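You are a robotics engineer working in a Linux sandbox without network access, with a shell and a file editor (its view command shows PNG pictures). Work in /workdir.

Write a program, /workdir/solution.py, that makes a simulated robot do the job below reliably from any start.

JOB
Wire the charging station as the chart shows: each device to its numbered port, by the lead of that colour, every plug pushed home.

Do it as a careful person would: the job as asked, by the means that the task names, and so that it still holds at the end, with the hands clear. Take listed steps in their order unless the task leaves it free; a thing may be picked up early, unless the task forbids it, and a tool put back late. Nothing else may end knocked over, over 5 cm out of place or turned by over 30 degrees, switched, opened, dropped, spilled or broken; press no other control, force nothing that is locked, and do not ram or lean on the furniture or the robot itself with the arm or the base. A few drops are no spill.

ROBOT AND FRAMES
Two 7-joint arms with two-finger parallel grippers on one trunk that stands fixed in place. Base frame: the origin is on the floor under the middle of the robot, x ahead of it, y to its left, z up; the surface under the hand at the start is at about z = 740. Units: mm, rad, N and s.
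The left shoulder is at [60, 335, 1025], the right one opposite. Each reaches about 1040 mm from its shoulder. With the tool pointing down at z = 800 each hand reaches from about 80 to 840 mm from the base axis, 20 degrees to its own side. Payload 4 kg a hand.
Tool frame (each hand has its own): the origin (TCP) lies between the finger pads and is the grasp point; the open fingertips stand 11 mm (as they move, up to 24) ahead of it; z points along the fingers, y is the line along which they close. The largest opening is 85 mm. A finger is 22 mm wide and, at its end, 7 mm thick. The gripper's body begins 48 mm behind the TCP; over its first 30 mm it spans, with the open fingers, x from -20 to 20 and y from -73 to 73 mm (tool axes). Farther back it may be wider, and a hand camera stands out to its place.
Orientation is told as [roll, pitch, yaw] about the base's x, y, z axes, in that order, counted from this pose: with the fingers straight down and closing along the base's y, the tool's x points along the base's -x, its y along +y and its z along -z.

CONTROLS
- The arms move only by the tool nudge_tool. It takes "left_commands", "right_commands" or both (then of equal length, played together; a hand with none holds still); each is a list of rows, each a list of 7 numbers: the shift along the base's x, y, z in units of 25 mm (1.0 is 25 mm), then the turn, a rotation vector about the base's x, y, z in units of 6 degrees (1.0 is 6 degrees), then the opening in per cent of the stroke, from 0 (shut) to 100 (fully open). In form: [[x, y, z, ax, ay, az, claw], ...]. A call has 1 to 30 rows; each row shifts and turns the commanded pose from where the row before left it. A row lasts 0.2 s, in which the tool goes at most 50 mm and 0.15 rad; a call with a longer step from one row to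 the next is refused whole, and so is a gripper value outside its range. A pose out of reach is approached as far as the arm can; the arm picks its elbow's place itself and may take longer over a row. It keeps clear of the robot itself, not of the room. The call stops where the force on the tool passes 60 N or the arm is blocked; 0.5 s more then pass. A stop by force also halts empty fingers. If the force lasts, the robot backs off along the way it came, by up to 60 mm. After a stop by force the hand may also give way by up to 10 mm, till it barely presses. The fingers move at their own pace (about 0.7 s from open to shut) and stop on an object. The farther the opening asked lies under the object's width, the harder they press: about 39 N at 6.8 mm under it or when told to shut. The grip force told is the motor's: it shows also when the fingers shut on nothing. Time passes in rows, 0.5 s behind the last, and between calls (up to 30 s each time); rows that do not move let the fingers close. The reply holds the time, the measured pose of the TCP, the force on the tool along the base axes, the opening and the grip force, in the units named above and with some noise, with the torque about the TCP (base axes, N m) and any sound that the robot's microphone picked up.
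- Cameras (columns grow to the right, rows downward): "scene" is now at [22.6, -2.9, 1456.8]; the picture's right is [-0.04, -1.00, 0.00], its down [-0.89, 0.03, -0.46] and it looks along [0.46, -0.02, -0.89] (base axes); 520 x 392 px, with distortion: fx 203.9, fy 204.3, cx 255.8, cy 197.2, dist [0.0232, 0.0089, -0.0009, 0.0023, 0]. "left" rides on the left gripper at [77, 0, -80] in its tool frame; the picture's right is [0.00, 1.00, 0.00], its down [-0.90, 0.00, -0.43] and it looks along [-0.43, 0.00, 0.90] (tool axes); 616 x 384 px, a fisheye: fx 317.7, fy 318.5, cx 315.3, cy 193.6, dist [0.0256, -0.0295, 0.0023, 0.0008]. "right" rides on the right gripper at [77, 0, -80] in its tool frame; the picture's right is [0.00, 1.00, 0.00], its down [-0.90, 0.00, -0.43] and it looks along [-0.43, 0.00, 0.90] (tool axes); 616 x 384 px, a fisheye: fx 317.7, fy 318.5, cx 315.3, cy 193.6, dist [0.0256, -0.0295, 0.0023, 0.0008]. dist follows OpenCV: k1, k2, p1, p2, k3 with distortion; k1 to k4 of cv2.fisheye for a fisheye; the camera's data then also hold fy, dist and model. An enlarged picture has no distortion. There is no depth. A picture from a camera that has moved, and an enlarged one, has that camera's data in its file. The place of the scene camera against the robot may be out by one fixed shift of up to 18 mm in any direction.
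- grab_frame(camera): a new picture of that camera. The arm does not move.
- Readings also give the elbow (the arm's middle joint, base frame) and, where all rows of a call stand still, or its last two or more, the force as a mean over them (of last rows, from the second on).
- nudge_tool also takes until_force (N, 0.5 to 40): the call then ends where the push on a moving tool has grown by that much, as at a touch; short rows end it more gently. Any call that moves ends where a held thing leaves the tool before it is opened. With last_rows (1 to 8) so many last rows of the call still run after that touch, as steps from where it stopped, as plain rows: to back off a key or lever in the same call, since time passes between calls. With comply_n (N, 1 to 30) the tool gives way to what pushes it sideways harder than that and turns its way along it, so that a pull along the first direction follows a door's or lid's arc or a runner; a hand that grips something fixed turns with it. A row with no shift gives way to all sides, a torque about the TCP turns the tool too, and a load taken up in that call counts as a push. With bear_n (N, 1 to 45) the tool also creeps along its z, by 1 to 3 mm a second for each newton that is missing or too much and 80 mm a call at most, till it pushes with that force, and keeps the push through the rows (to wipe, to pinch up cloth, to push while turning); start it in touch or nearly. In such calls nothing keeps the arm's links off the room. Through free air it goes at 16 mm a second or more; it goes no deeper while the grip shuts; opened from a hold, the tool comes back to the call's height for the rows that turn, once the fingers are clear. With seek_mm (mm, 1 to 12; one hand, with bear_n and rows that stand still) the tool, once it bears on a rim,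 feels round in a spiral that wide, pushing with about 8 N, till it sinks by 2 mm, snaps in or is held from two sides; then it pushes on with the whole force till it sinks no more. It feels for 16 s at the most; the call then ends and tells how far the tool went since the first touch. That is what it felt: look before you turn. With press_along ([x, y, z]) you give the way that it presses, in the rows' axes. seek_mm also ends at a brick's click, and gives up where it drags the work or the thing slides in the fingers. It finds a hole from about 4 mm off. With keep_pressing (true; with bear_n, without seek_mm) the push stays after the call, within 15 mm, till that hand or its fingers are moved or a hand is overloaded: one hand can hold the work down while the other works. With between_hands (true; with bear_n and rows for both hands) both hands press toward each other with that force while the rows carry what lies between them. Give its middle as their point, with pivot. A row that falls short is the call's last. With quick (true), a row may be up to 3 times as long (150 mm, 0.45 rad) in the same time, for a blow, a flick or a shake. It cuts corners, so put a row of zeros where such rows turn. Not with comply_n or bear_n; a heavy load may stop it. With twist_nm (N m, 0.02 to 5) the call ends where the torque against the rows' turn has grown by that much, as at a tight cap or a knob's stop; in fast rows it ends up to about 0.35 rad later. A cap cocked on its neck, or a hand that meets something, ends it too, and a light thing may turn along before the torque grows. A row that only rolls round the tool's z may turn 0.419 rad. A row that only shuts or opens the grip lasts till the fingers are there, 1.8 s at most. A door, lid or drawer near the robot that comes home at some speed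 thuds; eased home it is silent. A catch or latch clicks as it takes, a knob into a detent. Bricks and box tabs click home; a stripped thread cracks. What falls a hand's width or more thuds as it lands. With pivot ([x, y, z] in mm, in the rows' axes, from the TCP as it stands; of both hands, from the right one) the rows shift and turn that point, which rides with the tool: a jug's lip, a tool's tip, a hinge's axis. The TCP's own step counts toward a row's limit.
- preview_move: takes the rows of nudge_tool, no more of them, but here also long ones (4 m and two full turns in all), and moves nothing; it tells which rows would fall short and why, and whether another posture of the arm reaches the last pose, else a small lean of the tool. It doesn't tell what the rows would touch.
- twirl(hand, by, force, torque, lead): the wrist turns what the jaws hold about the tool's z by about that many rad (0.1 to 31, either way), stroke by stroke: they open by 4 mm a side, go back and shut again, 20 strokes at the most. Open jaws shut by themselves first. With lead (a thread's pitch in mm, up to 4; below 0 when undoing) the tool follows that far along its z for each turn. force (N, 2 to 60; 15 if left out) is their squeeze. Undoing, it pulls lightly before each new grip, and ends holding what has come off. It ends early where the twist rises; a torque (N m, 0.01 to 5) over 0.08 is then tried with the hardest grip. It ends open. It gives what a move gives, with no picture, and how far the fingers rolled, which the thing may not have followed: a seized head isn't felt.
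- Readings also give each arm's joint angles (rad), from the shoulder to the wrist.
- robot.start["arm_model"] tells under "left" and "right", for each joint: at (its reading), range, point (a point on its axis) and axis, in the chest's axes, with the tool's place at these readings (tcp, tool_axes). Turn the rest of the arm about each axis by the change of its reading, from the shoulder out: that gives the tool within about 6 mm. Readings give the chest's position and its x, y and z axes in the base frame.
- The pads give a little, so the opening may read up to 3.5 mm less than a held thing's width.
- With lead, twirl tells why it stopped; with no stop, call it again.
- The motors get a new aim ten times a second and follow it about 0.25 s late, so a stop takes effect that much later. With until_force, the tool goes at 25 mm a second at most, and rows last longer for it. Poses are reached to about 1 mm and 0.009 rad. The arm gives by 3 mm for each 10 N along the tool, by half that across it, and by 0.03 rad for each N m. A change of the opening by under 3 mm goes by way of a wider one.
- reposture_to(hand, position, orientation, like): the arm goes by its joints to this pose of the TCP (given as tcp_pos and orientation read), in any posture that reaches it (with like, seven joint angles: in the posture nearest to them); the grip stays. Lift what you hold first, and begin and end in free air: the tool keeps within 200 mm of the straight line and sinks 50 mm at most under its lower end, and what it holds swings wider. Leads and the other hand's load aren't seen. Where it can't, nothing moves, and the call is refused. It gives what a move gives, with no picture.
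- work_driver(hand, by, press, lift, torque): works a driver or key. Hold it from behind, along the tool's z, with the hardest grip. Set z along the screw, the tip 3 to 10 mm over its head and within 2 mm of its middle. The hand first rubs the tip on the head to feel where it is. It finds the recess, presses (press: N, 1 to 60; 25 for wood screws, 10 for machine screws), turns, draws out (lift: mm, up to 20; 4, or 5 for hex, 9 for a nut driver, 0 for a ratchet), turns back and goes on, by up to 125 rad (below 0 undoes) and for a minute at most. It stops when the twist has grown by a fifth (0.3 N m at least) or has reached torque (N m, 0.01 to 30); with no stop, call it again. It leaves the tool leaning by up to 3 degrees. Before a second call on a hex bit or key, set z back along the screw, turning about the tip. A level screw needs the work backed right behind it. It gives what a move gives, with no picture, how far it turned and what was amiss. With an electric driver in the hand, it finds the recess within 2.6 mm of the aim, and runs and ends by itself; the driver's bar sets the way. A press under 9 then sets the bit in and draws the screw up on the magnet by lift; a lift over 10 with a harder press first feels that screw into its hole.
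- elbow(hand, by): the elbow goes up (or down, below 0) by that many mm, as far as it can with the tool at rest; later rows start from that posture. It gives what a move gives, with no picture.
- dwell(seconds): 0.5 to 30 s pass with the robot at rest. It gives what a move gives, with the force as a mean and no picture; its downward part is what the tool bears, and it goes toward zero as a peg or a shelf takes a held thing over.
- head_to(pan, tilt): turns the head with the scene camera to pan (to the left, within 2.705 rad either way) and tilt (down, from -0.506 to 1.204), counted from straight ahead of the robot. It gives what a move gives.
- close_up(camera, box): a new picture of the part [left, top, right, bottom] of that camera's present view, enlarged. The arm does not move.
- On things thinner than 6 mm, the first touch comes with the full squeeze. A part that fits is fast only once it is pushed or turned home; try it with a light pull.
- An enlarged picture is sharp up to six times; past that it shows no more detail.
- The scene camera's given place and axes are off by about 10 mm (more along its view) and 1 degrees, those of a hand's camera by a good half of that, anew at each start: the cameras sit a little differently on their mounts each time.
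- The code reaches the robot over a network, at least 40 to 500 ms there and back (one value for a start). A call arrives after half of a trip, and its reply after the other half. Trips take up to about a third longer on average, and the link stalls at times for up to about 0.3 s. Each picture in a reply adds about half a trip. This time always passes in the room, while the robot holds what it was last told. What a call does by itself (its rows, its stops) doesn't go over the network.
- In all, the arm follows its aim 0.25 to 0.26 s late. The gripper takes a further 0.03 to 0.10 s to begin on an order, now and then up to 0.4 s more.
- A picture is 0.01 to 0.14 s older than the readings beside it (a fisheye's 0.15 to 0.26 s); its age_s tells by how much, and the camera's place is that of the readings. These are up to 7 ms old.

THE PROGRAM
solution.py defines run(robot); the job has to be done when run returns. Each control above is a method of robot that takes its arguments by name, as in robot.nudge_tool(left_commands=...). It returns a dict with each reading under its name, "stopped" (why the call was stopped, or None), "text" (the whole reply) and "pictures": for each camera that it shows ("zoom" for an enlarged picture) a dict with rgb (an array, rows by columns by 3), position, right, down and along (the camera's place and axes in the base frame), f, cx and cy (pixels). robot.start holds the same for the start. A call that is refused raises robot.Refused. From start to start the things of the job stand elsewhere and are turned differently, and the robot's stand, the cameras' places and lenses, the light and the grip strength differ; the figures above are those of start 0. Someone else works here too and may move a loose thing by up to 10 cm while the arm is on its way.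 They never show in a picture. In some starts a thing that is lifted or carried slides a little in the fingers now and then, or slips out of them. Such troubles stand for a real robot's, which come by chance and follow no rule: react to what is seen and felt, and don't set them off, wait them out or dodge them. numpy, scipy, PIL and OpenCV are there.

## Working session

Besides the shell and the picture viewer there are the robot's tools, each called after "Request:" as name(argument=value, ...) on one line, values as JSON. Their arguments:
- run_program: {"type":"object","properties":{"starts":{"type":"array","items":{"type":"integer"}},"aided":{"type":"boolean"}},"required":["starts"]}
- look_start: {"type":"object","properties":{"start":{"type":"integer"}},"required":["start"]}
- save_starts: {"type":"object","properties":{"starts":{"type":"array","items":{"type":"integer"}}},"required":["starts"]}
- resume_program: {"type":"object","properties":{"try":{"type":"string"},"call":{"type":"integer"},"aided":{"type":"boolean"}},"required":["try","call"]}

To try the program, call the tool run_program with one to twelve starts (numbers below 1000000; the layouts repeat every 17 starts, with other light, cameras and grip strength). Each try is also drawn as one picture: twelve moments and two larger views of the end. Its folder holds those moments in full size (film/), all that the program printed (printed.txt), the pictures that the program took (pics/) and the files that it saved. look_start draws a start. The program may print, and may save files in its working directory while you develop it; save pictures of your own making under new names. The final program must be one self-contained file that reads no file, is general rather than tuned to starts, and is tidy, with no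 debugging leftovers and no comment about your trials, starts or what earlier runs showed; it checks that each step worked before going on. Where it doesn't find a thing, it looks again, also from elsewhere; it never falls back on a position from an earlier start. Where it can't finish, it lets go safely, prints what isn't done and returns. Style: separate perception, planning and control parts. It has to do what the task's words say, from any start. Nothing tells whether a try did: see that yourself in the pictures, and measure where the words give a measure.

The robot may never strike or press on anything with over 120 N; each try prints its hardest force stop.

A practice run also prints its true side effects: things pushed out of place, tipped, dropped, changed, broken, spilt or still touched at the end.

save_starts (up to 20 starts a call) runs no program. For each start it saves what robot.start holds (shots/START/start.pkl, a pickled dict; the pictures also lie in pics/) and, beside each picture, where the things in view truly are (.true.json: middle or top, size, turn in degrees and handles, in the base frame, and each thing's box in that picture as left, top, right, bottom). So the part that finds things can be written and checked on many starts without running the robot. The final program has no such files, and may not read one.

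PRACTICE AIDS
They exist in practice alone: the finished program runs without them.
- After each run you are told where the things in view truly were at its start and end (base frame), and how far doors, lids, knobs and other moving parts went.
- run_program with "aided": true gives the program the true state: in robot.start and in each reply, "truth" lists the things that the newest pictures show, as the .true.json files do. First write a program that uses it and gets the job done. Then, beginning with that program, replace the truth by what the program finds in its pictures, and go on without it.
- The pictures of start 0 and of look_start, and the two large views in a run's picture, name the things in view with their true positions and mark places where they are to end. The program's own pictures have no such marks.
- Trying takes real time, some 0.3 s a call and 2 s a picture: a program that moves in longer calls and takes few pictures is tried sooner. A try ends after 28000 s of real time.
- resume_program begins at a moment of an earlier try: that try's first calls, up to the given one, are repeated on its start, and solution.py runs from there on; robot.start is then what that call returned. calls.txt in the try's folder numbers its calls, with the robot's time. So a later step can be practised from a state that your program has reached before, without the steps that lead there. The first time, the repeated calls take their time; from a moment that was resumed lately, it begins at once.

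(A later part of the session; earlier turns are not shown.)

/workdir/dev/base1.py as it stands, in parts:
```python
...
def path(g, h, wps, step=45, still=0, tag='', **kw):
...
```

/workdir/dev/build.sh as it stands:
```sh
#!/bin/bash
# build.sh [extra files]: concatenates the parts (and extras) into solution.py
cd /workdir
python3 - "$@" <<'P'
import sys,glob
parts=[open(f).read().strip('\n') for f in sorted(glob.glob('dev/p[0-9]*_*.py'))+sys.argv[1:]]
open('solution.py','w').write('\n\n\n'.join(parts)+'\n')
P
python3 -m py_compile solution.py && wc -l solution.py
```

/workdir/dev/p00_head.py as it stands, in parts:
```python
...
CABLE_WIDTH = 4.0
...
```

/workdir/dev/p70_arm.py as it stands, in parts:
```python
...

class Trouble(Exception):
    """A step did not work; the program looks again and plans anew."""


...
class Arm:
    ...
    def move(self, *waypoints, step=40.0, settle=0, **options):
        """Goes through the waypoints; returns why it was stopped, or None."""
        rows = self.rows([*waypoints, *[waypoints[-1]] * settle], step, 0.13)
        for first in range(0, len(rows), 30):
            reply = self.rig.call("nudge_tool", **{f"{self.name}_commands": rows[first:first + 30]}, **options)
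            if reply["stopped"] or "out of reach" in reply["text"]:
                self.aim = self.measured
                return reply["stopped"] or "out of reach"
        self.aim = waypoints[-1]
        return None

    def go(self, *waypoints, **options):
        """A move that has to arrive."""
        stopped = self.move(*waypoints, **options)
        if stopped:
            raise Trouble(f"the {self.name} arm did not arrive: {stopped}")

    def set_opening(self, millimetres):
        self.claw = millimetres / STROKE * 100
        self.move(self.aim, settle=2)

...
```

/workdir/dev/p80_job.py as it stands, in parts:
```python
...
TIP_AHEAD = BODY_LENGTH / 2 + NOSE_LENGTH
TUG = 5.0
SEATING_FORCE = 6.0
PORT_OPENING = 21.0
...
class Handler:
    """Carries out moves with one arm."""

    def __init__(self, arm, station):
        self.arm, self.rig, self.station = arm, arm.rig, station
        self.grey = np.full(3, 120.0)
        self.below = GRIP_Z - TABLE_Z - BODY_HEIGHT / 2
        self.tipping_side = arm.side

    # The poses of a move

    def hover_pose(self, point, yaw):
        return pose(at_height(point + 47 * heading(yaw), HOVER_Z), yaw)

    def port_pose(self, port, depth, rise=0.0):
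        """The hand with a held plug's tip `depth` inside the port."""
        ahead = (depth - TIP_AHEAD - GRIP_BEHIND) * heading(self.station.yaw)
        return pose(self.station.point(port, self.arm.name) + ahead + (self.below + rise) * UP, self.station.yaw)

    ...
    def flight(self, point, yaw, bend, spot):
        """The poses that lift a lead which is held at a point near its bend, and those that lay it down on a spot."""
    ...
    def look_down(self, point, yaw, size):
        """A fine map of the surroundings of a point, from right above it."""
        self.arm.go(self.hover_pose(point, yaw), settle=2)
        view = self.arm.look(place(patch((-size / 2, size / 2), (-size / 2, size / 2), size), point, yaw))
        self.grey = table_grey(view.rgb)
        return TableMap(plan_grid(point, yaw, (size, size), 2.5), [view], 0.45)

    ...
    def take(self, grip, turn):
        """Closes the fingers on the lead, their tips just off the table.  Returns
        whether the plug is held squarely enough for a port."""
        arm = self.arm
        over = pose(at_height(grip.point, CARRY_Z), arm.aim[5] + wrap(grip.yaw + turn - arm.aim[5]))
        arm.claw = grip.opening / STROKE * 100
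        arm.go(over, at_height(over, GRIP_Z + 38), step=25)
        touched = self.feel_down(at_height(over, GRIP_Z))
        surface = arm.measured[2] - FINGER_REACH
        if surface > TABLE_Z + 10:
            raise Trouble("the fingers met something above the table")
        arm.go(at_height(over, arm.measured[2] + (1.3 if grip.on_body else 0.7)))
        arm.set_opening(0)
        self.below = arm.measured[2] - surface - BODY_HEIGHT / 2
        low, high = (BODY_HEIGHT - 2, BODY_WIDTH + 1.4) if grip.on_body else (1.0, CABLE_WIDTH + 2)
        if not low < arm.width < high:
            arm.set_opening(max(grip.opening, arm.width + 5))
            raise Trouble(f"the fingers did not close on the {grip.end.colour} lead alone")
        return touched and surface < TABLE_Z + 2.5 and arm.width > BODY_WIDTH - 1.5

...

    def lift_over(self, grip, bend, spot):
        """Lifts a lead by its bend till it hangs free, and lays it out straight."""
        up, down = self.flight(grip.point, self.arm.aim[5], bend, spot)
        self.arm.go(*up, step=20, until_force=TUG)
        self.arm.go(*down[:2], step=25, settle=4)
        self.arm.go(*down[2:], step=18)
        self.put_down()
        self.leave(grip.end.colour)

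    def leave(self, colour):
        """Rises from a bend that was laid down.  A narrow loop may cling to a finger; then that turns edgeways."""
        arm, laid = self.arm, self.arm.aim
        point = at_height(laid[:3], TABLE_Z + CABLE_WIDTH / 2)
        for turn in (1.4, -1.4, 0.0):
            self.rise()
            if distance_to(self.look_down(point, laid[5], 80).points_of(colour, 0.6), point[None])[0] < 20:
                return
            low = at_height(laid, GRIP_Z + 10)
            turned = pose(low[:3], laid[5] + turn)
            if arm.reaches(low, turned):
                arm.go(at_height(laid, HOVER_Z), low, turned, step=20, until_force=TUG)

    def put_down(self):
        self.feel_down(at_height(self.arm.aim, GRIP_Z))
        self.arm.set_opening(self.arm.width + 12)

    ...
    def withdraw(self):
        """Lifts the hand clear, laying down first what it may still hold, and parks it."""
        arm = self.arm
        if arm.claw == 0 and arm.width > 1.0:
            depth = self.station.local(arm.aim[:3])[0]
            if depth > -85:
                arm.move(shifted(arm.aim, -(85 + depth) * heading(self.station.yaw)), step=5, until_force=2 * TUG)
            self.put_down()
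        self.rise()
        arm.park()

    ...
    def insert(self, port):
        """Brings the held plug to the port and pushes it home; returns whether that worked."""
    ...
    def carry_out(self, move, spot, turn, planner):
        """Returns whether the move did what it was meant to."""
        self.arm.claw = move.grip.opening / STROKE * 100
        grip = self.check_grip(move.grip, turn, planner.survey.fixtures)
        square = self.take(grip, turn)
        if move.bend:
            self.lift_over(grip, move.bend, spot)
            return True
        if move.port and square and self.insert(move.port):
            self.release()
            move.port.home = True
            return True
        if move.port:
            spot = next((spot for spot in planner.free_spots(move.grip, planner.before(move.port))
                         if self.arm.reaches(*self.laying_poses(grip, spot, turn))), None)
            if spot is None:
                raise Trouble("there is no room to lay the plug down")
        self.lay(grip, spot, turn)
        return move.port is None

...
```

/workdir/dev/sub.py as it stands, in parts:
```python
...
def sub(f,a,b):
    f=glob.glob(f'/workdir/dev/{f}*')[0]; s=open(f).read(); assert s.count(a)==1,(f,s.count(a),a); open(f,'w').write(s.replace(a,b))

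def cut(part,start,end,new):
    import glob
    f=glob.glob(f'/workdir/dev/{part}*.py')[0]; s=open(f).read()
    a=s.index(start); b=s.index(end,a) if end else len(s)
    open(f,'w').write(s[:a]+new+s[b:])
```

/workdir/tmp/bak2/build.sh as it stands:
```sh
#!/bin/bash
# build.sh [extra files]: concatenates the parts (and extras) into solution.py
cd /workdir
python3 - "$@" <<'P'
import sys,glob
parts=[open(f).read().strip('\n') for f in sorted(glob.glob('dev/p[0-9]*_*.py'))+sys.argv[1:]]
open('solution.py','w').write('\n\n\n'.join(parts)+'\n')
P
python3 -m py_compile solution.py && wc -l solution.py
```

```bash
cd /workdir; cat dev/p65_plan.py
```

```text
# ----------------------------------------------------------------------------
# Planning
# ----------------------------------------------------------------------------

GRIP_BEHIND = 3.5
BODY_OPENINGS = (24.0, 18.0)
CABLE_OPENINGS = (22.0, 14.0)
SHORT_REACH = 62.0
LEASH = 300.0
CLUTTER_MARGIN = 50.0
# A lead that is laid down by its bend: how far ahead its plugs touch down, and where they come to lie.
TOUCH_DOWN = 260.0
LAID_LENGTH, LAID_HALF_WIDTH = 200.0, 42.0
MOST_LIFTS = 6
# A loose lead that lies on another nearer than this to the fingers is lifted along with it.
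SHEDDING = 105.0


@dataclass
class Grip:
    """Where the fingers take a lead.  `yaw` points to the plug's tip; the plug's
    middle is `reach` away.  A crowded grip may put a finger on another cable."""
    end: End
    point: np.ndarray
    yaw: float
    opening: float
    reach: float
    crowded: bool = False

    @property
    def on_body(self):
        return self.reach <= GRIP_BEHIND


@dataclass
class Spot:
    """A place on the table, and the way that the plugs point from there."""
    point: np.ndarray
    yaw: float


@dataclass
class Move:
    """Takes a lead by a grip to a port, or else to one of some spots.  A lead that
    is taken near its `bend` is lifted whole, and the spots are for the bend."""
    grip: Grip
    port: Port = None
    spots: list = field(default_factory=list)
    bend: Spot = None


def in_frame(points, centre, yaw):
    return (points - centre) @ np.column_stack([heading(yaw), across(yaw)])


def distance_to(things, points):
    return cKDTree(things[:, :2]).query(points[:, :2])[0] if len(things) else np.full(len(points), np.inf)


def distance_to_segments(point, start, ends):
    ways = (ends - start)[:, :2]
    share = np.clip(ways @ (point - start)[:2] / np.maximum((ways ** 2).sum(axis=1), 1e-9), 0, 1)
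    return np.linalg.norm(share[:, None] * ways - (point - start)[:2], axis=1)


def fingers_fit(point, yaw, opening, held_width, own, others):
    """Whether the fingers can come down and close there on nothing but the thing between them."""
    def hit(points, inner):
        along, aside = np.abs(in_frame(points, point, yaw)).T
        return np.sum((along < FINGER_WIDTH / 2 + 1.5) & (aside >= inner)
                      & (aside < opening / 2 + FINGER_THICKNESS + 1.5))

    return hit(own, held_width / 2 + 2.5) + hit(others, 0.0) < 3


def knuckles_clear(station, point, yaw):
    """Whether the wider parts of the hand keep off the devices."""
    return station.local(place(patch((-16, 16), (-45, 45), 100), point, yaw))[:, 0].max() < -4


def body_grip(station, end, own, others, seeming_width):
    point = end.plug.centre - GRIP_BEHIND * heading(end.plug.yaw)
    for opening in BODY_OPENINGS:
        if fingers_fit(point, end.plug.yaw, opening, seeming_width, own, others) \
                and knuckles_clear(station, point, end.plug.yaw):
            return Grip(end, point, end.plug.yaw, opening, GRIP_BEHIND)
    return None


def pinch(station, end, index, own, others, crowded=False):
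    """The grip on the cable at a point of an end's line, if there is room for it."""
    forward = end.line[index - 2] - end.line[index + 2]
    point, yaw = end.line[index], np.arctan2(forward[1], forward[0])
    reach = TRACE_STEP * index + (BODY_LENGTH / 2 + 3 if end.plug else 0)
    if knuckles_clear(station, point, yaw) \
            and fingers_fit(point, yaw, CABLE_OPENINGS[-1] + 4, CABLE_WIDTH + 6, own, others):
        return Grip(end, point, yaw, CABLE_OPENINGS[-1], reach, crowded)
    return None


def cable_grips(station, end, own, others, crowded=False):
    """Places to pinch the cable, from the plug on, some way apart."""
    index = 5 if end.plug else 9
    while index < min(len(end.line) - 3, 0.6 * LEAD_LENGTH / TRACE_STEP):
        grip = pinch(station, end, index, own, others, crowded)
        if grip and station.local(grip.point)[0] > HAND_DEPTH[0]:
            yield grip
            index += 6
        index += 1


def middle_of(ends):
    """The better traced end of a loose lead and the index of the lead's middle on its line, or None."""
    whole = (LEAD_LENGTH + 2 * BODY_LENGTH) / TRACE_STEP
    end = max(ends, key=lambda end: len(end.line))
    if len(end.line) > 0.8 * whole:
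        return end, len(end.line) // 2 - (3 if end.plug else 0)
    return (end, int(whole / 2) - 4) if end.plug and len(end.line) > 0.6 * whole else None


def bend_at(line, index):
    inward = line[index - 18] + line[index + 18] - 2 * line[index]
    return Spot(line[index], np.arctan2(inward[1], inward[0]))


def legs_cross(line):
    """Whether a lead touches or crosses itself."""
    near = np.array(list(cKDTree(line[:, :2]).query_pairs(9.0))).reshape(-1, 2)
    return bool(np.any(np.abs(near[:, 0] - near[:, 1]) > 12))


def reach_from(hand, points):
    return np.linalg.norm(points[..., :2] - SHOULDER[hand], axis=-1)


def reaches_down(hand, points):
    return (reach_from(hand, points) > LOW_REACH[0]) & (reach_from(hand, points) < LOW_REACH[1])


def spread(cost, usable, points, apart, most):
    """The indices of the cheapest usable points that lie some way apart."""
    chosen, usable = [], usable.copy()
    while usable.any() and len(chosen) < most:
        chosen.append(int(np.argmin(np.where(usable, cost, np.inf))))
        usable &= np.linalg.norm(points - points[chosen[-1]], axis=1) > apart
    return chosen


class Planner:
    """Proposes moves, best first.

    A lead goes before those that are wired between its legs, and before those
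    that it lies on.  A lead that is far from its ports, or that lies under
    another, is first lifted out by its bend and laid on top, before its ports.
    Where that cannot be done, its plugs go in stages, and a plug that cannot be
    gripped is drawn clear by its cable.  No plug passes its mate, which would
    twist the lead."""

    def __init__(self, station):
        self.station = station
        self.landings = {colour: [] for colour in COLOURS}
        self.pinches = dict.fromkeys(COLOURS, 0)
        self.misses = dict.fromkeys(COLOURS, 0)
        self.setbacks = []
        self.survey = None

    def note(self, move, spot, worked):
        colour = move.grip.end.colour
        self.pinches[colour] = 0 if move.grip.on_body or move.bend else self.pinches[colour] + 1
        self.misses[colour] = 0 if worked else self.misses[colour] + 1
        if move.bend:
            self.landings[colour].append(spot)
        if not worked:
            self.setbacks.append(move.grip)

    def failures(self, grip):
        return sum(other.end.colour == grip.end.colour and np.linalg.norm(other.point - grip.point) < 10
                   for other in self.setbacks)

    def moves(self, survey):
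        self.survey = survey
        loose = [colour for colour in COLOURS if survey.ends[colour]]
        lifts = {colour: self.lifting_moves(colour) for colour in loose}
        for colour in sorted(loose, key=lambda colour: self.effort(colour, lifts[colour])):
            if not self.lies_well(colour):
                for lead in (colour, *self.neighbours(colour)):
                    yield from (move for _, move in lifts[lead])
            yield from self.wiring_moves(colour)
            yield from self.staging_moves(colour)
            if self.pinches[colour] < 2:
                yield from self.freeing_moves(colour, SHORT_REACH)
            yield from self.wiring_moves(colour, crowded=True)
            yield from self.staging_moves(colour, crowded=True)
            yield from self.freeing_moves(colour, LEAD_LENGTH)

    def effort(self, colour, lifts):
        """The rank of a lead among those that are still to be wired, given the ways to lift it."""
        if len(self.survey.ends[colour]) == 1:
            effort = -1000.0
        elif self.lies_well(colour):
            effort = 0.2 * self.way(colour)
        else:
            effort = min((cost for cost, _ in lifts), default=500.0)
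        troubles = sum(grip.end.colour == colour for grip in self.setbacks) + len(self.landings[colour])
        return (effort + 450 * sum(self.encloses(other, colour) for other in self.loose_besides(colour))
                + 150 * max(troubles - 4, 0))

    def encloses(self, outer, inner):
        """Whether the ports of one lead lie on both sides of those of another."""
        first, last = (port.offset for port in self.survey.ports(outer))
        return all((port.offset - first) @ (port.offset - last) < 0 for port in self.survey.ports(inner))

    def loose_besides(self, colour):
        return [other for other in COLOURS if other != colour and self.survey.ends[other]]

    def before(self, port):
        return self.station.point(port) - 110 * heading(self.station.yaw)

    def landing(self, colour):
        """Where the middle between a lead's plugs had best lie."""
        return np.mean([self.before(port) for port in self.survey.ports(colour)], axis=0)

    def way(self, colour):
        middle = np.mean([end.point for end in self.survey.ends[colour]], axis=0)
        return np.linalg.norm((middle - self.landing(colour))[:2])

    def neighbours(self, colour):
        """The leads that lie on a lead or close to its loose plugs, unless lifting them has not helped."""
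        plugs = np.array([end.point for end in self.survey.ends[colour]])
        return [other for other in self.loose_besides(colour) if len(self.landings[other]) < 3
                and (other in self.on_top_of(colour) or distance_to(self.survey.lead_points[other], plugs).min() < 22)]

    def on_top_of(self, colour):
        return {other for end in self.survey.ends[colour] for _, other in self.survey.table.coverings(colour, end.line)}

    def lies_well(self, colour):
        """Whether a lead can be wired from where it lies."""
        ends = self.survey.ends[colour]
        if not all(self.plug_grip(end) for end in ends):
            return False
        return len(ends) == 1 or (
            all(np.cos(end.plug.yaw - self.station.yaw) > 0.6 for end in ends) and self.way(colour) < 115
            and not legs_cross(ends[0].line) and self.misses[colour] < 2 and not self.on_top_of(colour))

    def surroundings(self, colour):
        points = self.survey.lead_points
        return points[colour], np.vstack([self.survey.fixtures, *(points[c] for c in COLOURS if c != colour)])

    def plug_grip(self, end, crowded=False):
        """The grip on an end's plug, if there is room for it; a crowded one does not heed the cables."""
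        if end.plug is None or distance_to(self.survey.clutter, end.point[None])[0] < 20:
            return None
        own, others = (np.empty((0, 3)), self.survey.fixtures) if crowded else self.surroundings(end.colour)
        grip = body_grip(self.station, end, own, others, BODY_WIDTH + BODY_HEIGHT)
        return replace(grip, crowded=crowded) if grip and self.failures(grip) < 2 else None

    def cable_pinches(self, end):
        """Ways to take an end by its cable, the best first."""
        own, others = self.surroundings(end.colour)
        clear = cable_grips(self.station, end, own, np.vstack([others, self.survey.clutter]))
        crowded = cable_grips(self.station, end, own[:0], np.vstack([self.survey.fixtures, self.survey.clutter]), True)
        return [grip for grip in (*clear, *crowded) if not self.failures(grip)][:4]

    def lifting_moves(self, colour):
        """Moves that lift a lead by its bend and lay it down before its ports, as (cost, move), the best first."""
        ends = self.survey.ends[colour]
        found = len(ends) == 2 and len(self.landings[colour]) < MOST_LIFTS and middle_of(ends)
        if not found:
            return []
        end, middle = found
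        bend, landings, moves = bend_at(end.line, middle), {}, []
        for cost, grip in self.bend_grips(end, middle):
            hands = tuple(hand for hand in HANDS if reaches_down(hand, grip.point))
            if hands and hands not in landings:
                landings[hands] = self.landing_spots(colour, hands)
            if landings.get(hands):
                costs, spots = zip(*landings[hands])
                moves.append((cost + costs[0], Move(grip, spots=list(spots), bend=bend)))
        return sorted(moves, key=lambda entry: entry[0])

    def bend_grips(self, end, middle):
        """Pinches near the middle of a lead and away from the loose leads that lie on it, as (cost, grip)."""
        own, others = self.surroundings(end.colour)
        others = np.vstack([others, self.survey.clutter])
        loads = [index for index, other in self.survey.table.coverings(end.colour, end.line)
                 if len(self.survey.ends[other]) == 2]

        def cost(index):
            clear = TRACE_STEP * min((abs(index - load) for load in loads), default=np.inf)
            return 0.4 * (index - middle) ** 2 + 10 * max(SHEDDING - clear, 0)

        grips = {}
        for index in sorted(range(middle - 16, middle + 17), key=cost):
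            grip = all(abs(index - other) > 3 for other in grips) and pinch(self.station, end, index, own, others)
            if grip and not self.failures(grip):
                grips[index] = grip
        return [(cost(index), grip) for index, grip in grips.items()]

    def landing_spots(self, colour, hands):
        """Spots for a bend that leave its plugs clear and near their ports and other leads free, as (cost, spot)."""
        survey, station = self.survey, self.station
        local = patch((HAND_DEPTH[0] + 2, -190), (-WORK_HALF_WIDTH + 90, WORK_HALF_WIDTH - 90), 8.0)
        turns = np.repeat(np.linspace(-0.9, 0.9, 13), len(local))
        bends = station.on_table(np.tile(local, (13, 1)))
        forward, leftward = (np.array([axis(station.yaw + turn) for turn in turns]) for axis in (heading, across))
        middles, touch_downs = bends + LAID_LENGTH * forward, bends + TOUCH_DOWN * forward
        usable = np.any([reaches_down(hand, bends) & (reach_from(hand, touch_downs) < HIGH_REACH)
                         for hand in hands], axis=0) & (station.local(touch_downs)[:, 0] < -30)

        things = self.surroundings(colour)[1]
        loose = np.vstack([things[:0], *(survey.lead_points[other] for other in self.loose_besides(colour))])
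        cost = np.linalg.norm((middles - self.landing(colour))[:, :2], axis=1) + 60 * np.abs(turns)
        cost += 300 * np.maximum(np.abs(turns) - 0.5, 0) + 3 * np.maximum(30 - distance_to(things, bends), 0)
        for earlier in self.landings[colour]:
            cost += 2 * np.maximum(16 - np.linalg.norm(bends - earlier.point, axis=1), 0)
        for side in (-LAID_HALF_WIDTH * leftward, LAID_HALF_WIDTH * leftward):
            room = distance_to(things, middles + side)
            cost += 6 * np.maximum(36 - room, 0)
            usable &= room > 18
            for ahead in np.linspace(25, TOUCH_DOWN, 6):
                leg = bends + ahead * forward + side
                usable &= distance_to(survey.clutter, leg) > 25
                cost += 6 * (distance_to(loose, leg) < 25)
        return [(cost[index], Spot(bends[index], station.yaw + turns[index]))
                for index in spread(cost, usable, np.hstack([bends, touch_downs]), 40, 6)]

    def anchor(self, end):
        """Where the other end of a lead is."""
        return ([other.point for other in self.survey.ends[end.colour] if other is not end]
                + [self.station.point(port) for port in self.survey.ports(end.colour, True)])[0]

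    def port_for(self, end):
        """The free port on the end's own side of its lead."""
        leftward = across(self.station.yaw)
        side = (end.point - self.anchor(end)) @ leftward
        return max(self.survey.ports(end.colour, False), key=lambda port: side * port.offset @ leftward)

    def kept_apart(self, end, points):
        """How far points lie to the end's own side of its mate."""
        port = self.port_for(end)
        other = next(other for other in self.survey.ports(end.colour) if other is not port)
        return (points - self.anchor(end)) @ unit(port.offset - other.offset)

    def wiring_moves(self, colour, crowded=False):
        """Moves that plug an end in; first the one whose mate is drawn to where it has more room."""
        moves, things = [], self.surroundings(colour)[1]
        forward, leftward = heading(self.station.yaw), across(self.station.yaw)
        for end in self.survey.ends[colour]:
            grip, port = self.plug_grip(end, crowded), self.port_for(end)
            seat = self.station.point(port) - BODY_LENGTH / 2 * forward
            span = np.linalg.norm(seat - self.anchor(end))
            if grip and span < LEASH and self.kept_apart(end, seat) > 15:
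                way = seat - end.point
                mate = self.anchor(end) + 0.4 * (way @ forward) * forward + 0.7 * (way @ leftward) * leftward
                room = distance_to(things, np.array([mate, mate - 30 * forward])).min()
                moves.append((0.3 * span + 3 * max(45 - room, 0) + 150 * self.failures(grip), Move(grip, port)))
        return [move for _, move in sorted(moves, key=lambda entry: entry[0])]

    def staging_moves(self, colour, crowded=False):
        """Moves that lay a plug nearer to its port, or turn it so that the hand there can take it."""
        moves = []
        for end in self.survey.ends[colour]:
            grip, wanted = self.plug_grip(end, crowded), self.before(self.port_for(end))
            spots = self.free_spots(grip, wanted) if grip else []
            if spots:
                gain = np.linalg.norm((grip.point - wanted)[:2]) - np.linalg.norm((spots[0].point - wanted)[:2])
                moves.append((gain, Move(grip, spots=spots)))
        blocked = len(moves) < len(self.survey.ends[colour])
        return [move for gain, move in sorted(moves, key=lambda entry: -entry[0]) if gain > 40 or not blocked]

    def freeing_moves(self, colour, longest):
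        """Moves that take a plug by its cable, at most so far from it, to where it can be gripped."""
        moves = []
        for end in self.survey.ends[colour]:
            wanted = 0.6 * end.point + 0.4 * self.before(self.port_for(end))
            for grip in self.cable_pinches(end):
                cost = grip.reach + 1000 * grip.crowded + 2000 * (self.plug_grip(end) is not None)
                if grip.reach < longest and (cost < 1000 or longest > SHORT_REACH):
                    spots = self.free_spots(grip, wanted) if grip.reach < SHORT_REACH else []
                    moves.append((cost, Move(grip, spots=spots or self.drawing_spots(grip))))
        return [move for _, move in sorted(moves, key=lambda entry: entry[0])]

    def within_bounds(self, grip, points):
        """Which points the fingers may take a grip to: over bare table, and not so far as to pull its other plug out."""
        depth, aside = self.station.local(points).T
        usable = (depth > HAND_DEPTH[0]) & (depth < HAND_DEPTH[1]) & (np.abs(aside) < WORK_HALF_WIDTH - 40)
        for port in self.survey.ports(grip.end.colour, True):
            usable &= np.linalg.norm(points - self.station.point(port), axis=1) < LEASH + 50 - grip.reach
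        return usable & (distance_to(self.survey.clutter, points) > CLUTTER_MARGIN)

    def drawing_spots(self, grip):
        """Spots to which a cable is pulled so that its plug follows."""
        yaws = grip.yaw + np.array([0.0, 0.6, -0.6, 1.2, -1.2, 1.8, -1.8])
        points = np.array([grip.point - 70 * heading(yaw) for yaw in yaws])
        return [Spot(point, grip.yaw + (yaw - grip.yaw) / 2)
                for point, yaw, usable in zip(points, yaws, self.within_bounds(grip, points)) if usable]

    def free_spots(self, grip, wanted):
        """Spots that leave a grip's plug lying clear, those that leave it near `wanted` first."""
        survey, station, end = self.survey, self.station, grip.end
        local = patch(PLUG_DEPTH, (-WORK_HALF_WIDTH + 40, WORK_HALF_WIDTH - 40), 8.0)
        middles = station.on_table(local)
        halfway = int(LEAD_LENGTH / TRACE_STEP / 2)
        bend = end.line[min(halfway, len(end.line) - 1)]
        ahead, aside = in_frame(middles, bend, station.yaw).T
        yaws = station.yaw + np.clip(np.arctan2(aside, np.maximum(ahead, 100)), -0.4, 0.4)
        headings = np.array([heading(yaw) for yaw in yaws])
        points = middles - grip.reach * headings

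        things = np.vstack([self.surroundings(end.colour)[1], end.line[halfway + 20:], self.anchor(end)])
        room = distance_to(things, middles)
        cost = np.linalg.norm((middles - wanted)[:, :2], axis=1) + 5 * np.maximum(40 - room, 0)
        cost += 2 * np.maximum(22 - distance_to(things, middles - 32 * headings), 0)
        cost += np.maximum(PLUG_DEPTH[0] + 60 - local[:, 0], 0)
        for other in (other for ends in survey.ends.values() for other in ends if other is not end):
            cost += 60 * (distance_to_segments(other.point, bend, middles) < 24)
            if other.colour != end.colour:
                cost += 25 * np.any([distance_to_segments(at, bend, middles) < 9 for at in other.line[::4]], axis=0)

        span = max(LEASH - 15, np.linalg.norm(end.point - self.anchor(end)) - 30)
        usable = (room > 27) & self.within_bounds(grip, points) & (np.linalg.norm(middles - end.point, axis=1) > 20)
        usable &= (np.linalg.norm(middles - self.anchor(end), axis=1) < span) & (self.kept_apart(end, middles) > 40)
        usable &= distance_to(survey.clutter, middles) > CLUTTER_MARGIN
        return [Spot(points[index], yaws[index]) for index in spread(cost, usable, points, 45, 6)]
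```

```bash
cd /workdir; cat dev/p60_survey.py dev/p30_leads.py; cat dev/sub.py dev/steps.sh dev/brief.sh
```

```text
# ----------------------------------------------------------------------------
# Perception: the state of the whole job
# ----------------------------------------------------------------------------

@dataclass(eq=False)
class Port:
    """A port, the colour that belongs in it, and its place from the middle of the charger's ports."""
    name: str
    colour: str
    offset: np.ndarray
    occupied: bool = False
    home: bool = False


@dataclass
class Station:
    """The row of ports.  Each hand has its own estimate of the middle, which suits its camera."""
    middles: dict
    yaw: float
    ports: list

    @property
    def middle(self):
        return np.mean(list(self.middles.values()), axis=0)

    def point(self, port, hand=None):
        return self.middles.get(hand, self.middle) + port.offset

    def local(self, points):
        """Points as (depth behind the ports' faces, distance to the left)."""
        return (np.asarray(points) - self.middle) @ np.column_stack([heading(self.yaw), across(self.yaw)])

    def on_table(self, points):
        return place(np.atleast_2d(points), np.append(self.middle[:2], TABLE_Z + BODY_HEIGHT / 2), self.yaw)

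    def plug_space(self, port, length):
        """Points on a plug that sits in the port, and on its cable."""
        return place(patch((-length, 0), (-BODY_WIDTH / 2, BODY_WIDTH / 2), 3.0), self.point(port), self.yaw)


@dataclass(eq=False)
class End:
    """A loose end of a lead: its plug, if that shows, and the cable's line from there on."""
    colour: str
    plug: Plug
    line: np.ndarray

    @property
    def point(self):
        return self.plug.centre if self.plug else self.line[0]


class Survey:
    """What the scene camera shows: the occupied ports, the loose ends and all that is in the way."""

    def __init__(self, station, views):
        self.station = station
        near, far = WORK_DEPTH
        middle = station.on_table(((near + far) / 2, 0.0))[0] + 2 * UP
        self.table = TableMap(plan_grid(middle, station.yaw, (far - near, 2 * WORK_HALF_WIDTH), 1.0), views)
        for port in station.ports:
            least = 0.35 if port.home else 0.6
            port.occupied = plug_share(views, station, port, least) > least
            port.home = port.home and port.occupied
        self.lead_points = {colour: self.table.points_of(colour) for colour in COLOURS}
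        self.ends = {colour: self.loose_ends(colour) for colour in COLOURS}
        clutter = self.table.clutter()
        self.clutter = clutter[station.local(clutter)[:, 0] > HAND_DEPTH[0]]
        self.fixtures = np.vstack([station.on_table(patch((-6, 0), (-STATION_HALF_WIDTH, STATION_HALF_WIDTH), 3.0)),
                                   *(station.plug_space(port, 55) for port in station.ports if port.occupied)])

    def ports(self, colour, occupied=None):
        return [port for port in self.station.ports if port.colour == colour and occupied in (None, port.occupied)]

    def loose_ends(self, colour):
        missing = len(self.ports(colour, False))
        if not missing or len(self.lead_points[colour]) < 100:
            return []
        ends = [End(colour, plug, self.table.trace(colour, plug.tail, plug.yaw + np.pi))
                for plug in self.table.plugs(colour)[:missing]]
        while len(ends) < missing:
            ends.append(End(colour, None, (ends[0].line if ends else self.cable_line(colour))[::-1]))
        return ends

    def cable_line(self, colour):
        """The line of a lead that shows no loose plug: from its port, or else from end to end."""
        points, backward = self.lead_points[colour], self.station.yaw + np.pi
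        for port in self.ports(colour, True):
            leaving = self.station.point(port) + 25 * heading(backward)
            return self.table.trace(colour, min(points, key=lambda point: np.linalg.norm(point - leaving)), backward)
        lines = [self.table.trace(colour, points[len(points) // 2], yaw) for yaw in np.arange(8) * np.pi / 4]
        best = max(range(4), key=lambda k: len(lines[k]) + len(lines[k + 4]))
        return np.vstack([lines[best][:0:-1], lines[best + 4]])


def plug_share(views, station, port, least):
    """How much of a plug's place in a port has at least that much of its colour, from 0 to 1."""
    body = place(patch((-22, -8), (-3.5, 3.5)), station.point(port) + 2 * UP, station.yaw)[None]
    shares = [0.0]
    for view in views:
        colours, inside = view.sample(body)
        if inside.all():
            shares.append((tint_maps(colours / table_grey(view.rgb), 0.7)[port.colour] > least).mean())
    return max(shares)

# ----------------------------------------------------------------------------
# Perception: plugs and cables on the table
# ----------------------------------------------------------------------------

TINTS = {"red": (0.68, -0.32, -0.36), "yellow": (0.40, 0.15, -0.55),
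         "green": (-0.24, 0.36, -0.12), "blue": (-0.39, -0.12, 0.51)}
TRACE_STEP = 4.0


def tint_maps(balanced, shade):
    """For each lead's colour, how fully (0 to 1) each pixel has it.  The table's
    grey is 1 in `balanced`; shadow is made up for down to the level `shade`."""
    level = balanced.mean(axis=-1, keepdims=True)
    chroma = (balanced - level) / np.maximum(level, shade)
    tints = np.array([TINTS[colour] for colour in COLOURS])
    lengths = np.linalg.norm(tints, axis=1)
    along = chroma @ (tints / lengths[:, None]).T
    alike = along.max(axis=-1) > 0.85 * np.linalg.norm(chroma, axis=-1)
    nearest = along.argmax(axis=-1)
    return {colour: np.clip(along[..., k] / (0.9 * lengths[k]), 0, 1) * (alike & (nearest == k))
            for k, colour in enumerate(COLOURS)}


def disc(diameter):
    size = int(round(diameter)) | 1
    return cv2.getStructuringElement(cv2.MORPH_ELLIPSE, (size, size))


def patch(along, aside, step=1.0):
    """Points that fill a rectangle, given by its two ranges, in a thing's own axes."""
    ranges = [np.linspace(a, b, max(int(round((b - a) / step)), 1) + 1) for a, b in (along, aside)]
    return np.stack(np.meshgrid(*ranges), axis=-1).reshape(-1, 2)


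def place(points, centre, yaw):
    return centre + points[:, :1] * heading(yaw) + points[:, 1:] * across(yaw)


@dataclass
class Plug:
    colour: str
    centre: np.ndarray
    yaw: float
    score: float

    @property
    def tail(self):
        return self.centre - (BODY_LENGTH / 2 + 3) * heading(self.yaw)


class TableMap:
    """The table from above: where each colour lies, and what else stands on it."""

    BODY = patch((-11, 11), (-5, 5))
    RIM = np.vstack([patch((-11, 11), (7, 9)), patch((-11, 11), (-9, -7)), patch((13, 17), (-6, 6)),
                     patch((-16, -13), (4, 7)), patch((-16, -13), (-7, -4))])
    TAIL = patch((-20, -13), (-1, 1))

    def __init__(self, grid, views, shade=0.7):
        self.grid, self.eye = grid, views[0].origin
        points = grid.points()
        total, weight = np.zeros(points.shape), np.zeros(grid.shape)
        for view in views:
            colours, inside = view.sample(points)
            if not inside.any():
                continue
            share = cv2.distanceTransform(np.pad(inside, 1).astype(np.uint8), cv2.DIST_L2, 3)[1:-1, 1:-1] ** 4
            total += colours / table_grey(colours[inside]) * share[..., None]
            weight += share
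        self.seen = weight > 0
        self.colours = np.where(self.seen[..., None], total / np.maximum(weight, 1e-9)[..., None], 1.0)
        self.tints = tint_maps(self.colours, shade)
        for colour, tint in self.tints.items():
            bulky = cv2.morphologyEx((tint > 0.4).astype(np.uint8), cv2.MORPH_OPEN, disc(30 * grid.per_mm))
            self.tints[colour] = tint * (cv2.dilate(bulky, disc(40 * grid.per_mm)) == 0)

    def points_of(self, colour, least=0.4):
        return self.grid.point(*np.nonzero(self.tints[colour] > least))

    def clutter(self):
        """Points that are neither bare table nor part of a lead."""
        smooth = cv2.GaussianBlur(self.colours, (0, 0), 2.0 * self.grid.per_mm)
        level = smooth.mean(axis=-1)
        odd = (level < 0.55) | (level > 1.35) | (np.ptp(smooth, axis=-1) > 0.22) | ~self.seen
        leads = cv2.dilate((sum(self.tints.values()) > 0.4).astype(np.uint8), disc(16 * self.grid.per_mm))
        return self.grid.point(*np.nonzero(odd & (leads == 0)))[::3]

    def slant(self, point):
        """How far a plug's outline is drawn out to either side by being seen aslant."""
        sight = point - self.eye
        return 0.4 * BODY_HEIGHT * (sight / sight[2] - UP)

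    def plugs(self, colour):
        """The plugs of a colour, best first.  Other leads may lie across them."""
        own = self.tints[colour]
        others = sum(self.tints.values()) - own
        filled = cv2.GaussianBlur(own, (0, 0), 4.0 * self.grid.per_mm)

        def fit(pose):
            centre = np.array([pose[0], pose[1], self.grid.middle[2]])
            body, rim, tail = (place(part, centre, pose[2]) for part in (self.BODY, self.RIM, self.TAIL))
            read, slant = self.grid.read, self.slant(centre)
            return (read(own, body).mean() + 0.4 * read(others, body).mean() + 0.15 * (read(own, tail).mean() - 1)
                    - np.minimum(read(own, rim + slant), read(own, rim - slant)).mean())

        found = []
        for row, column, _ in peaks(filled, int(13 * self.grid.per_mm), 0.5, 8):
            seed = self.grid.point(row, column)
            poses = [(*(seed + shift * heading(yaw))[:2], yaw)
                     for yaw in np.arange(0, 2 * np.pi, np.pi / 12) for shift in (-5, 0, 5)]
            poses.sort(key=fit, reverse=True)
            turned = next(pose for pose in poses if np.cos(pose[2] - poses[0][2]) < 0)
            pose = max((climb(fit, start, (1.5, 1.5, 0.1)) for start in (poses[0], turned)), key=fit)
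            found.append(Plug(colour, np.array([pose[0], pose[1], TABLE_Z + BODY_HEIGHT / 2]),
                              wrap(pose[2]), fit(pose)))
        kept = []
        for plug in sorted(found, key=lambda plug: -plug.score):
            if plug.score > 0.6 and all(np.linalg.norm(plug.centre - other.centre) > 10 for other in kept):
                kept.append(plug)
        return kept

    def trace(self, colour, start, yaw):
        """A cable's middle line from a point on, in steps of TRACE_STEP.  It
        keeps its course where it crosses itself or runs under another lead."""
        own = cv2.GaussianBlur(self.tints[colour], (0, 0), 1.2 * self.grid.per_mm)
        worth = own + 0.3 * (sum(self.tints.values()) - self.tints[colour])
        turns, bends = (values.reshape(-1, 1) for values in np.meshgrid(np.linspace(-0.5, 0.5, 17),
                                                                        np.linspace(-0.3, 0.3, 13)))
        weights = 0.85 ** np.arange(7)
        line = [np.array([start[0], start[1], TABLE_Z + CABLE_WIDTH / 2])]
        while len(line) * TRACE_STEP < LEAD_LENGTH + 2 * BODY_LENGTH:
            courses = yaw + turns + bends * np.arange(len(weights))
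            steps = np.stack([np.cos(courses), np.sin(courses), 0 * courses], axis=-1)
            arcs = line[-1] + TRACE_STEP * np.cumsum(steps, axis=1)
            scores = self.grid.read(worth, arcs) @ weights / weights.sum() - (0.5 * turns ** 2 + bends ** 2).ravel()
            best = int(np.argmax(scores))
            if self.grid.read(own, arcs[best]).max() < 0.25:
                break
            line.append(arcs[best, 0])
            yaw = courses[best, 0]
        return np.array(line)

    def coverings(self, colour, line):
        """Where other leads lie on top of a cable, as (index on its line, colour)."""
        places = np.arange(0, len(line) - 0.9, 0.25)
        points = np.column_stack([np.interp(places, np.arange(len(line)), axis) for axis in line.T])
        shown = {other: self.grid.read(tint, points) for other, tint in self.tints.items()}
        return {(int(round(index)), other) for other in COLOURS
                for index in places[(shown[colour] < 0.2) & (shown[other] > 0.68)]}


def table_grey(colours):
    """The colour of the table: the commonest of the brighter greys."""
    colours = colours.reshape(-1, 3)[::7]
    level = colours.mean(axis=1)
    return np.median(colours[level > 0.7 * np.percentile(level, 70)], axis=0)


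def climb(score, start, steps):
    simplex = np.vstack([start, np.array(start) + np.diag(steps)])
    return minimize(lambda x: -score(x), start, method="Nelder-Mead",
                    options={"initial_simplex": simplex, "xatol": 0.01, "fatol": 1e-4}).x
import glob
def sub(f,a,b):
    f=glob.glob(f'/workdir/dev/{f}*')[0]; s=open(f).read(); assert s.count(a)==1,(f,s.count(a),a); open(f,'w').write(s.replace(a,b))

def cut(part,start,end,new):
    import glob
    f=glob.glob(f'/workdir/dev/{part}*.py')[0]; s=open(f).read()
    a=s.index(start); b=s.index(end,a) if end else len(s)
    open(f,'w').write(s[:a]+new+s[b:])
#!/bin/bash
# steps.sh run start...
r=$1; shift
for s in "$@"; do echo "== $s"; grep -E 'choose|PRINT Try' runs/${r}_start$s/log.txt | sed -E 's/ reach 3.5//; s/ reach [0-9]{3}.0//; s/ open [0-9.]+//; s/ turn [03].[01]//; s/ choose//; s/the charger.s //; s/ from the left//; s/PRINT Trying again: /!/; s/stopped in row.*asked.*/FORCE/; s/ left / L /; s/ right / R /; s/^ *([0-9]+)\.[0-9]/\1/' | tr '\n' ';' | sed -E 's/ +/ /g' | cut -c1-2000; echo; done
#!/bin/bash
# brief.sh rundir [full]: the steps of a run
if [ "$2" = full ]; then pat='XXXX'; else pat='measure_hold|line_up|check_grip|fit_charger|find_station|take_survey|inspect'; fi
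grep -E -v '^ *[0-9.]+    [^ ]' $1/log.txt | grep -E -v "$pat" | sed 's/array(//g; s/, dtype=int32)//g; s/take_survey//; s/ for None//; s/ turn 0.0//; s/reach 3.5 //; s/open 24.0 //; s/the charger.s //; s/ from the left//; s/choose //' | cut -c1-170
grep -h heard $1/log.txt | grep -v 'heard: snap$' | sed 's/\[.*heard/heard/'
```

```bash
cd /workdir; grep -n -B14 -A14 'out of reach' runs/029_start110/log.txt | cut -c1-200 | head -80; ls runs/029_start110; grep -c 'out of reach' runs/0*/log.txt | grep -v ':0'
```

```text
188- 390.5    #225 r [575.0, -145.0, 812.1] [0.007, -0.005, -0.009] F [-0.4, -0.4, -0.3] w 46.3  
189- 391.5    #226 r [572.7, -144.7, 858.1] [0.007, -0.018, -0.009] F [0.6, 0.9, -0.8] w 46.3  
190- 395.0    #227 r [321.4, -542.7, 990.0] [0.005, -0.01, -0.609] F [-0.3, -0.3, -0.7] w 46.3  
191- 395.0 take_survey #229 R..RGYYG b[-124 -227]-4 b[-120 -171]-3
192- 395.0 choose right blue [-326 -180] reach 223.0 open 14.0 -> ([-287, 92], 0.15) LIFT turn 0.0
193- 400.0    #231 r [262.6, -237.7, 860.9] [0.006, -0.014, -1.593] F [0.3, -0.1, 0.2] w 14.4  
194- 400.0 check_grip [ 1.64 -0.09  0.  ] 0.00 open 22.0
195- 401.9    #233 r [264.4, -191.4, 803.8] [0.004, -0.014, -1.593] F [-0.3, 0.6, 0.7] w 22.3  
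196- 403.8    #234 r [263.0, -191.1, 775.9] [0.004, -0.014, -1.593] F [0.0, -0.3, -0.2] w 22.3 3 
197- 406.5    #235 r [264.3, -191.7, 764.2] [0.006, -0.014, -1.593] F [-1.3, -0.3, 0.1] w 22.3 3 stopped in row 10 (right hand): FORCE
198- 407.3    #236 r [263.5, -190.3, 765.3] [-0.002, 0.0, -1.593] F [0.2, -0.6, 0.4] w 22.3  
199- 408.8    #237 r [263.5, -190.5, 765.4] [-0.002, 0.0, -1.593] F [0.0, 0.2, 1.3] w 2.9  
200- 420.6    #238 r [369.3, -204.7, 1021.8] [-0.002, 0.0, -1.593] F [-0.3, 0.5, -0.8] w 2.9 5.0 
201- 425.6    #239 r [553.4, 120.8, 1021.6] [0.002, 0.002, -1.311] F [0.1, -0.4, -0.5] w 2.9  
202: 425.6 PRINT Trying again: the right arm did not arrive: out of reach.
203- 428.2    #240 r [503.3, 120.7, 1021.3] [0.002, 0.002, -1.311] F [-1.2, 0.1, -0.6] w 2.9 10.0 
204- 434.9    #241 r [503.7, 121.3, 874.1] [0.002, 0.002, -1.309] F [-0.2, -0.2, -0.9] w 2.9 3 
205- 439.5    #242 r [504.9, 122.8, 776.8] [0.002, 0.002, -1.309] F [-1.3, 0.1, -0.5] w 2.9 3 
206- 442.4    #243 r [504.2, 121.9, 764.7] [0.002, 0.002, -1.309] F [0.2, 0.3, 1.5] w 2.9 3 stopped in row 11 (right hand): FORCE
207- 443.9    #244 r [504.6, 121.0, 764.8] [0.002, 0.002, -1.309] F [-0.5, -0.1, -0.3] w 14.9  
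208- 445.5    #245 r [504.1, 121.8, 786.9] [0.002, 0.002, -1.311] F [-0.4, -1.4, -0.2] w 14.9 3 
209- 447.2    #246 r [504.0, 122.1, 787.0] [0.002, 0.002, -1.309] F [-0.9, -0.4, -0.3] w 45.9  
210- 448.4    #247 r [501.7, 122.7, 861.9] [0.002, 0.003, -1.309] F [0.9, -0.2, 0.1] w 45.9  
211- 452.8    #248 r [320.2, -540.5, 986.3] [-0.002, -0.002, -0.6] F [1.0, 0.5, 0.6] w 45.9  
212- 452.8 take_survey #250 R..RGYYG b[-80  49]54 b[-111   63]36
213- 452.8 choose left blue [-104   18] reach 39.0 open 14.0 -> ([-157, -15], 0.4) turn 0.0
214- 458.1    #252 l [519.1, 45.2, 862.6] [-0.002, -0.005, 0.854] F [0.8, -0.4, -0.3] w 14.3  
215- 458.1 check_grip [-0.79  0.76  0.  ] 0.00 open 22.0
216- 460.0    #254 l [485.2, 5.9, 807.9] [-0.002, -0.007, 0.852] F [0.8, -0.2, 0.3] w 22.3  
calls.txt
film
film.png
log.pkl
log.txt
pics
printed.txt
solution.py
runs/011_start2/log.txt:2
runs/011_start4/log.txt:1
runs/022_start34/log.txt:1
runs/024_start47/log.txt:1
runs/029_start110/log.txt:1
runs/029_start127/log.txt:1
```

```bash
cd /workdir; cp -r dev tmp/bak3; cat > tmp/e1.py <<'E'
import sys; sys.path.insert(0,'/workdir/dev')
from sub import *
sub('p70','''class Trouble(Exception):''','''OUT_OF_REACH = "out of reach"


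class Trouble(Exception):''')
sub('p70','''            if reply["stopped"] or "out of reach" in reply["text"]:
                self.aim = self.measured
                return reply["stopped"] or "out of reach"
''','''            if reply["stopped"] or OUT_OF_REACH in reply["text"]:
                self.aim = self.measured
                return reply["stopped"] or OUT_OF_REACH
''')
sub('p70','''    def set_opening(self, millimetres):''','''    def approach(self, *waypoints, **options):
        """A move that may fall short of its poses; returns whether nothing else than the arm's reach held it back."""
        return self.move(*waypoints, **options) in (None, OUT_OF_REACH)

    def set_opening(self, millimetres):''')
cut('p80','    def lift_over(','    def leave(','''    def lift_over(self, grip, bend, spot):
        """Lifts a lead by its bend till it hangs free, and lays it out straight; returns whether it got to the spot.
        A lead that tugs goes back down the slant that it came up: lowered on to itself, it would kink."""
        arm = self.arm
        up, down = self.flight(grip.point, arm.aim[5], bend, spot)
        free = arm.approach(*up, step=20, until_force=TUG)
        if free:
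            arm.approach(*down[:2], step=25, settle=4)
        way = down[2:] if free else [stage for stage in up[::-1] if stage[2] < arm.aim[2]]
        if way and self.holding and arm.move(*way, step=18) == OUT_OF_REACH:
            arm.approach(way[-1], step=18)
        if not self.holding:
            raise Trouble(f"the {grip.end.colour} lead slipped out of the fingers")
        self.put_down()
        self.leave(grip.end.colour)
        return free

''')
sub('p80','''            self.lift_over(grip, move.bend, spot)
            return True
''','''            return self.lift_over(grip, move.bend, spot)
''')
sub('p80','''        if arm.claw == 0 and arm.width > 1.0:
''','''        if self.holding:
''')
sub('p80','''    # The poses of a move
''','''    @property
    def holding(self):
        return self.arm.claw == 0 and self.arm.width > THINNEST

    # The poses of a move
''')
sub('p80','''else (1.0, CABLE_WIDTH + 2)''','''else (THINNEST, CABLE_WIDTH + 2)''')
sub('p80','''TUG = 5.0
''','''THINNEST = 1.0
TUG = 5.0
''')
sub('p80','''        self.arm.go(self.hover_pose(point, yaw), settle=2)
''','''        if not self.arm.approach(self.hover_pose(point, yaw), settle=2):
            raise Trouble(f"the {self.arm.name} arm was stopped on its way")
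''')
E
python3 tmp/e1.py && dev/build.sh dev/x_trace.py; grep -h ' w [0-3]\.[0-9] ' runs/02[49]_*/log.txt | grep -o ' w [0-3]\.[0-9]' | sort | uniq -c
```

```text
1954 solution.py
      1  w 0.0
      1  w 0.2
      1  w 0.9
      3  w 1.8
      1  w 1.9
     10  w 2.0
     16  w 2.1
      9  w 2.2
      3  w 2.3
      7  w 2.4
     20  w 2.5
     35  w 2.6
     55  w 2.7
     71  w 2.8
     49  w 2.9
     14  w 3.0
     60  w 3.1
     60  w 3.2
     43  w 3.3
      5  w 3.4
     10  w 3.5
      5  w 3.6
```

```bash
cd /workdir; grep -B3 -A3 -E ' w (0\.[0-9]) ' runs/02[49]_*/log.txt | cut -c1-220
```

```text
runs/024_start39/log.txt- 114.0    #90 l [439.7, 58.9, 773.7] [0.005, 0.0, 0.637] F [0.2, 0.2, 0.4] w 24.3 3 
runs/024_start39/log.txt- 115.4    #91 l [439.9, 58.1, 770.2] [0.005, 0.0, 0.637] F [0.4, -0.5, 0.1] w 24.3 3 stopped in row 4 (left hand): FORCE
runs/024_start39/log.txt- 116.2    #92 l [441.6, 55.2, 770.2] [-0.002, 0.005, 0.629] F [0.0, -0.3, 0.4] w 24.3  
runs/024_start39/log.txt: 117.8    #93 l [441.9, 54.0, 771.7] [-0.005, 0.004, 0.627] F [0.2, -0.4, 3.5] w 0.0  
runs/024_start39/log.txt- 119.3    #94 l [441.7, 55.0, 770.9] [-0.005, 0.004, 0.627] F [0.1, -1.1, 0.6] w 23.8  
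runs/024_start39/log.txt- 119.3 PRINT Trying again: the fingers did not close on the red lead alone.
runs/024_start39/log.txt- 120.9    #95 l [442.2, 53.7, 792.6] [-0.005, 0.004, 0.627] F [0.4, -0.3, 0.1] w 23.8 3 
--
runs/029_start125/log.txt- 433.1    #241 l [250.7, -345.5, 766.1] [-0.002, 0.005, 2.112] F [-0.3, -1.2, 1.2] w 22.0 3 stopped in row 9 (left hand): FORCE
runs/029_start125/log.txt- 434.2    #242 l [255.4, -341.9, 766.6] [0.005, 0.0, 2.112] F [-0.1, 1.3, -0.9] w 22.0  
runs/029_start125/log.txt- 435.6    #243 l [255.7, -341.9, 766.6] [0.005, 0.0, 2.112] F [-0.2, -0.1, -0.3] w 1.9  
runs/029_start125/log.txt: 447.8    #244 l [333.7, -243.9, 1021.4] [0.007, 0.0, 2.113] F [-0.9, 0.0, -0.1] w 0.9 5.0 
runs/029_start125/log.txt- 453.3    #245 l [458.3, 121.1, 1019.2] [0.003, -0.002, 1.772] F [0.2, -0.1, 0.3] w 1.8  
runs/029_start125/log.txt- 459.4    #246 l [200.3, 80.0, 773.9] [0.002, -0.003, 1.772] F [-0.4, -0.5, -0.1] w 1.8  
runs/029_start125/log.txt- 461.6    #247 l [200.6, 82.3, 766.3] [0.003, -0.002, 1.772] F [-0.5, 0.1, 2.2] w 1.8 3 stopped in row 7 (left hand): FORCE
--
runs/029_start139/log.txt- 705.9 inspect device 3 from the left [-11.4    0.14] 1.0
runs/029_start139/log.txt- 708.3    #369 r [521.4, -246.2, 818.2] [0.001, -0.007, 0.005] F [-0.4, -0.3, 0.0] w 20.9  
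runs/029_start139/log.txt- 710.6    #370 r [522.6, -244.6, 794.0] [0.001, -0.009, 0.005] F [-0.3, 0.0, 0.0] w 20.2 3 
runs/029_start139/log.txt: 712.2    #371 r [522.7, -244.4, 794.8] [0.003, -0.009, 0.005] F [0.1, -0.3, 1.6] w 0.2  
runs/029_start139/log.txt- 713.9    #372 r [522.8, -245.4, 793.8] [0.003, -0.009, 0.005] F [-0.4, 0.3, 0.0] w 20.8  
runs/029_start139/log.txt- 715.0    #373 r [520.4, -245.3, 799.1] [0.003, -0.019, 0.005] F [0.5, 0.1, 0.6] w 20.8  
runs/029_start139/log.txt- 717.5    #374 r [519.7, -245.1, 819.5] [0.004, -0.017, 0.005] F [-0.8, 0.2, 0.4] w 20.8 3 
```

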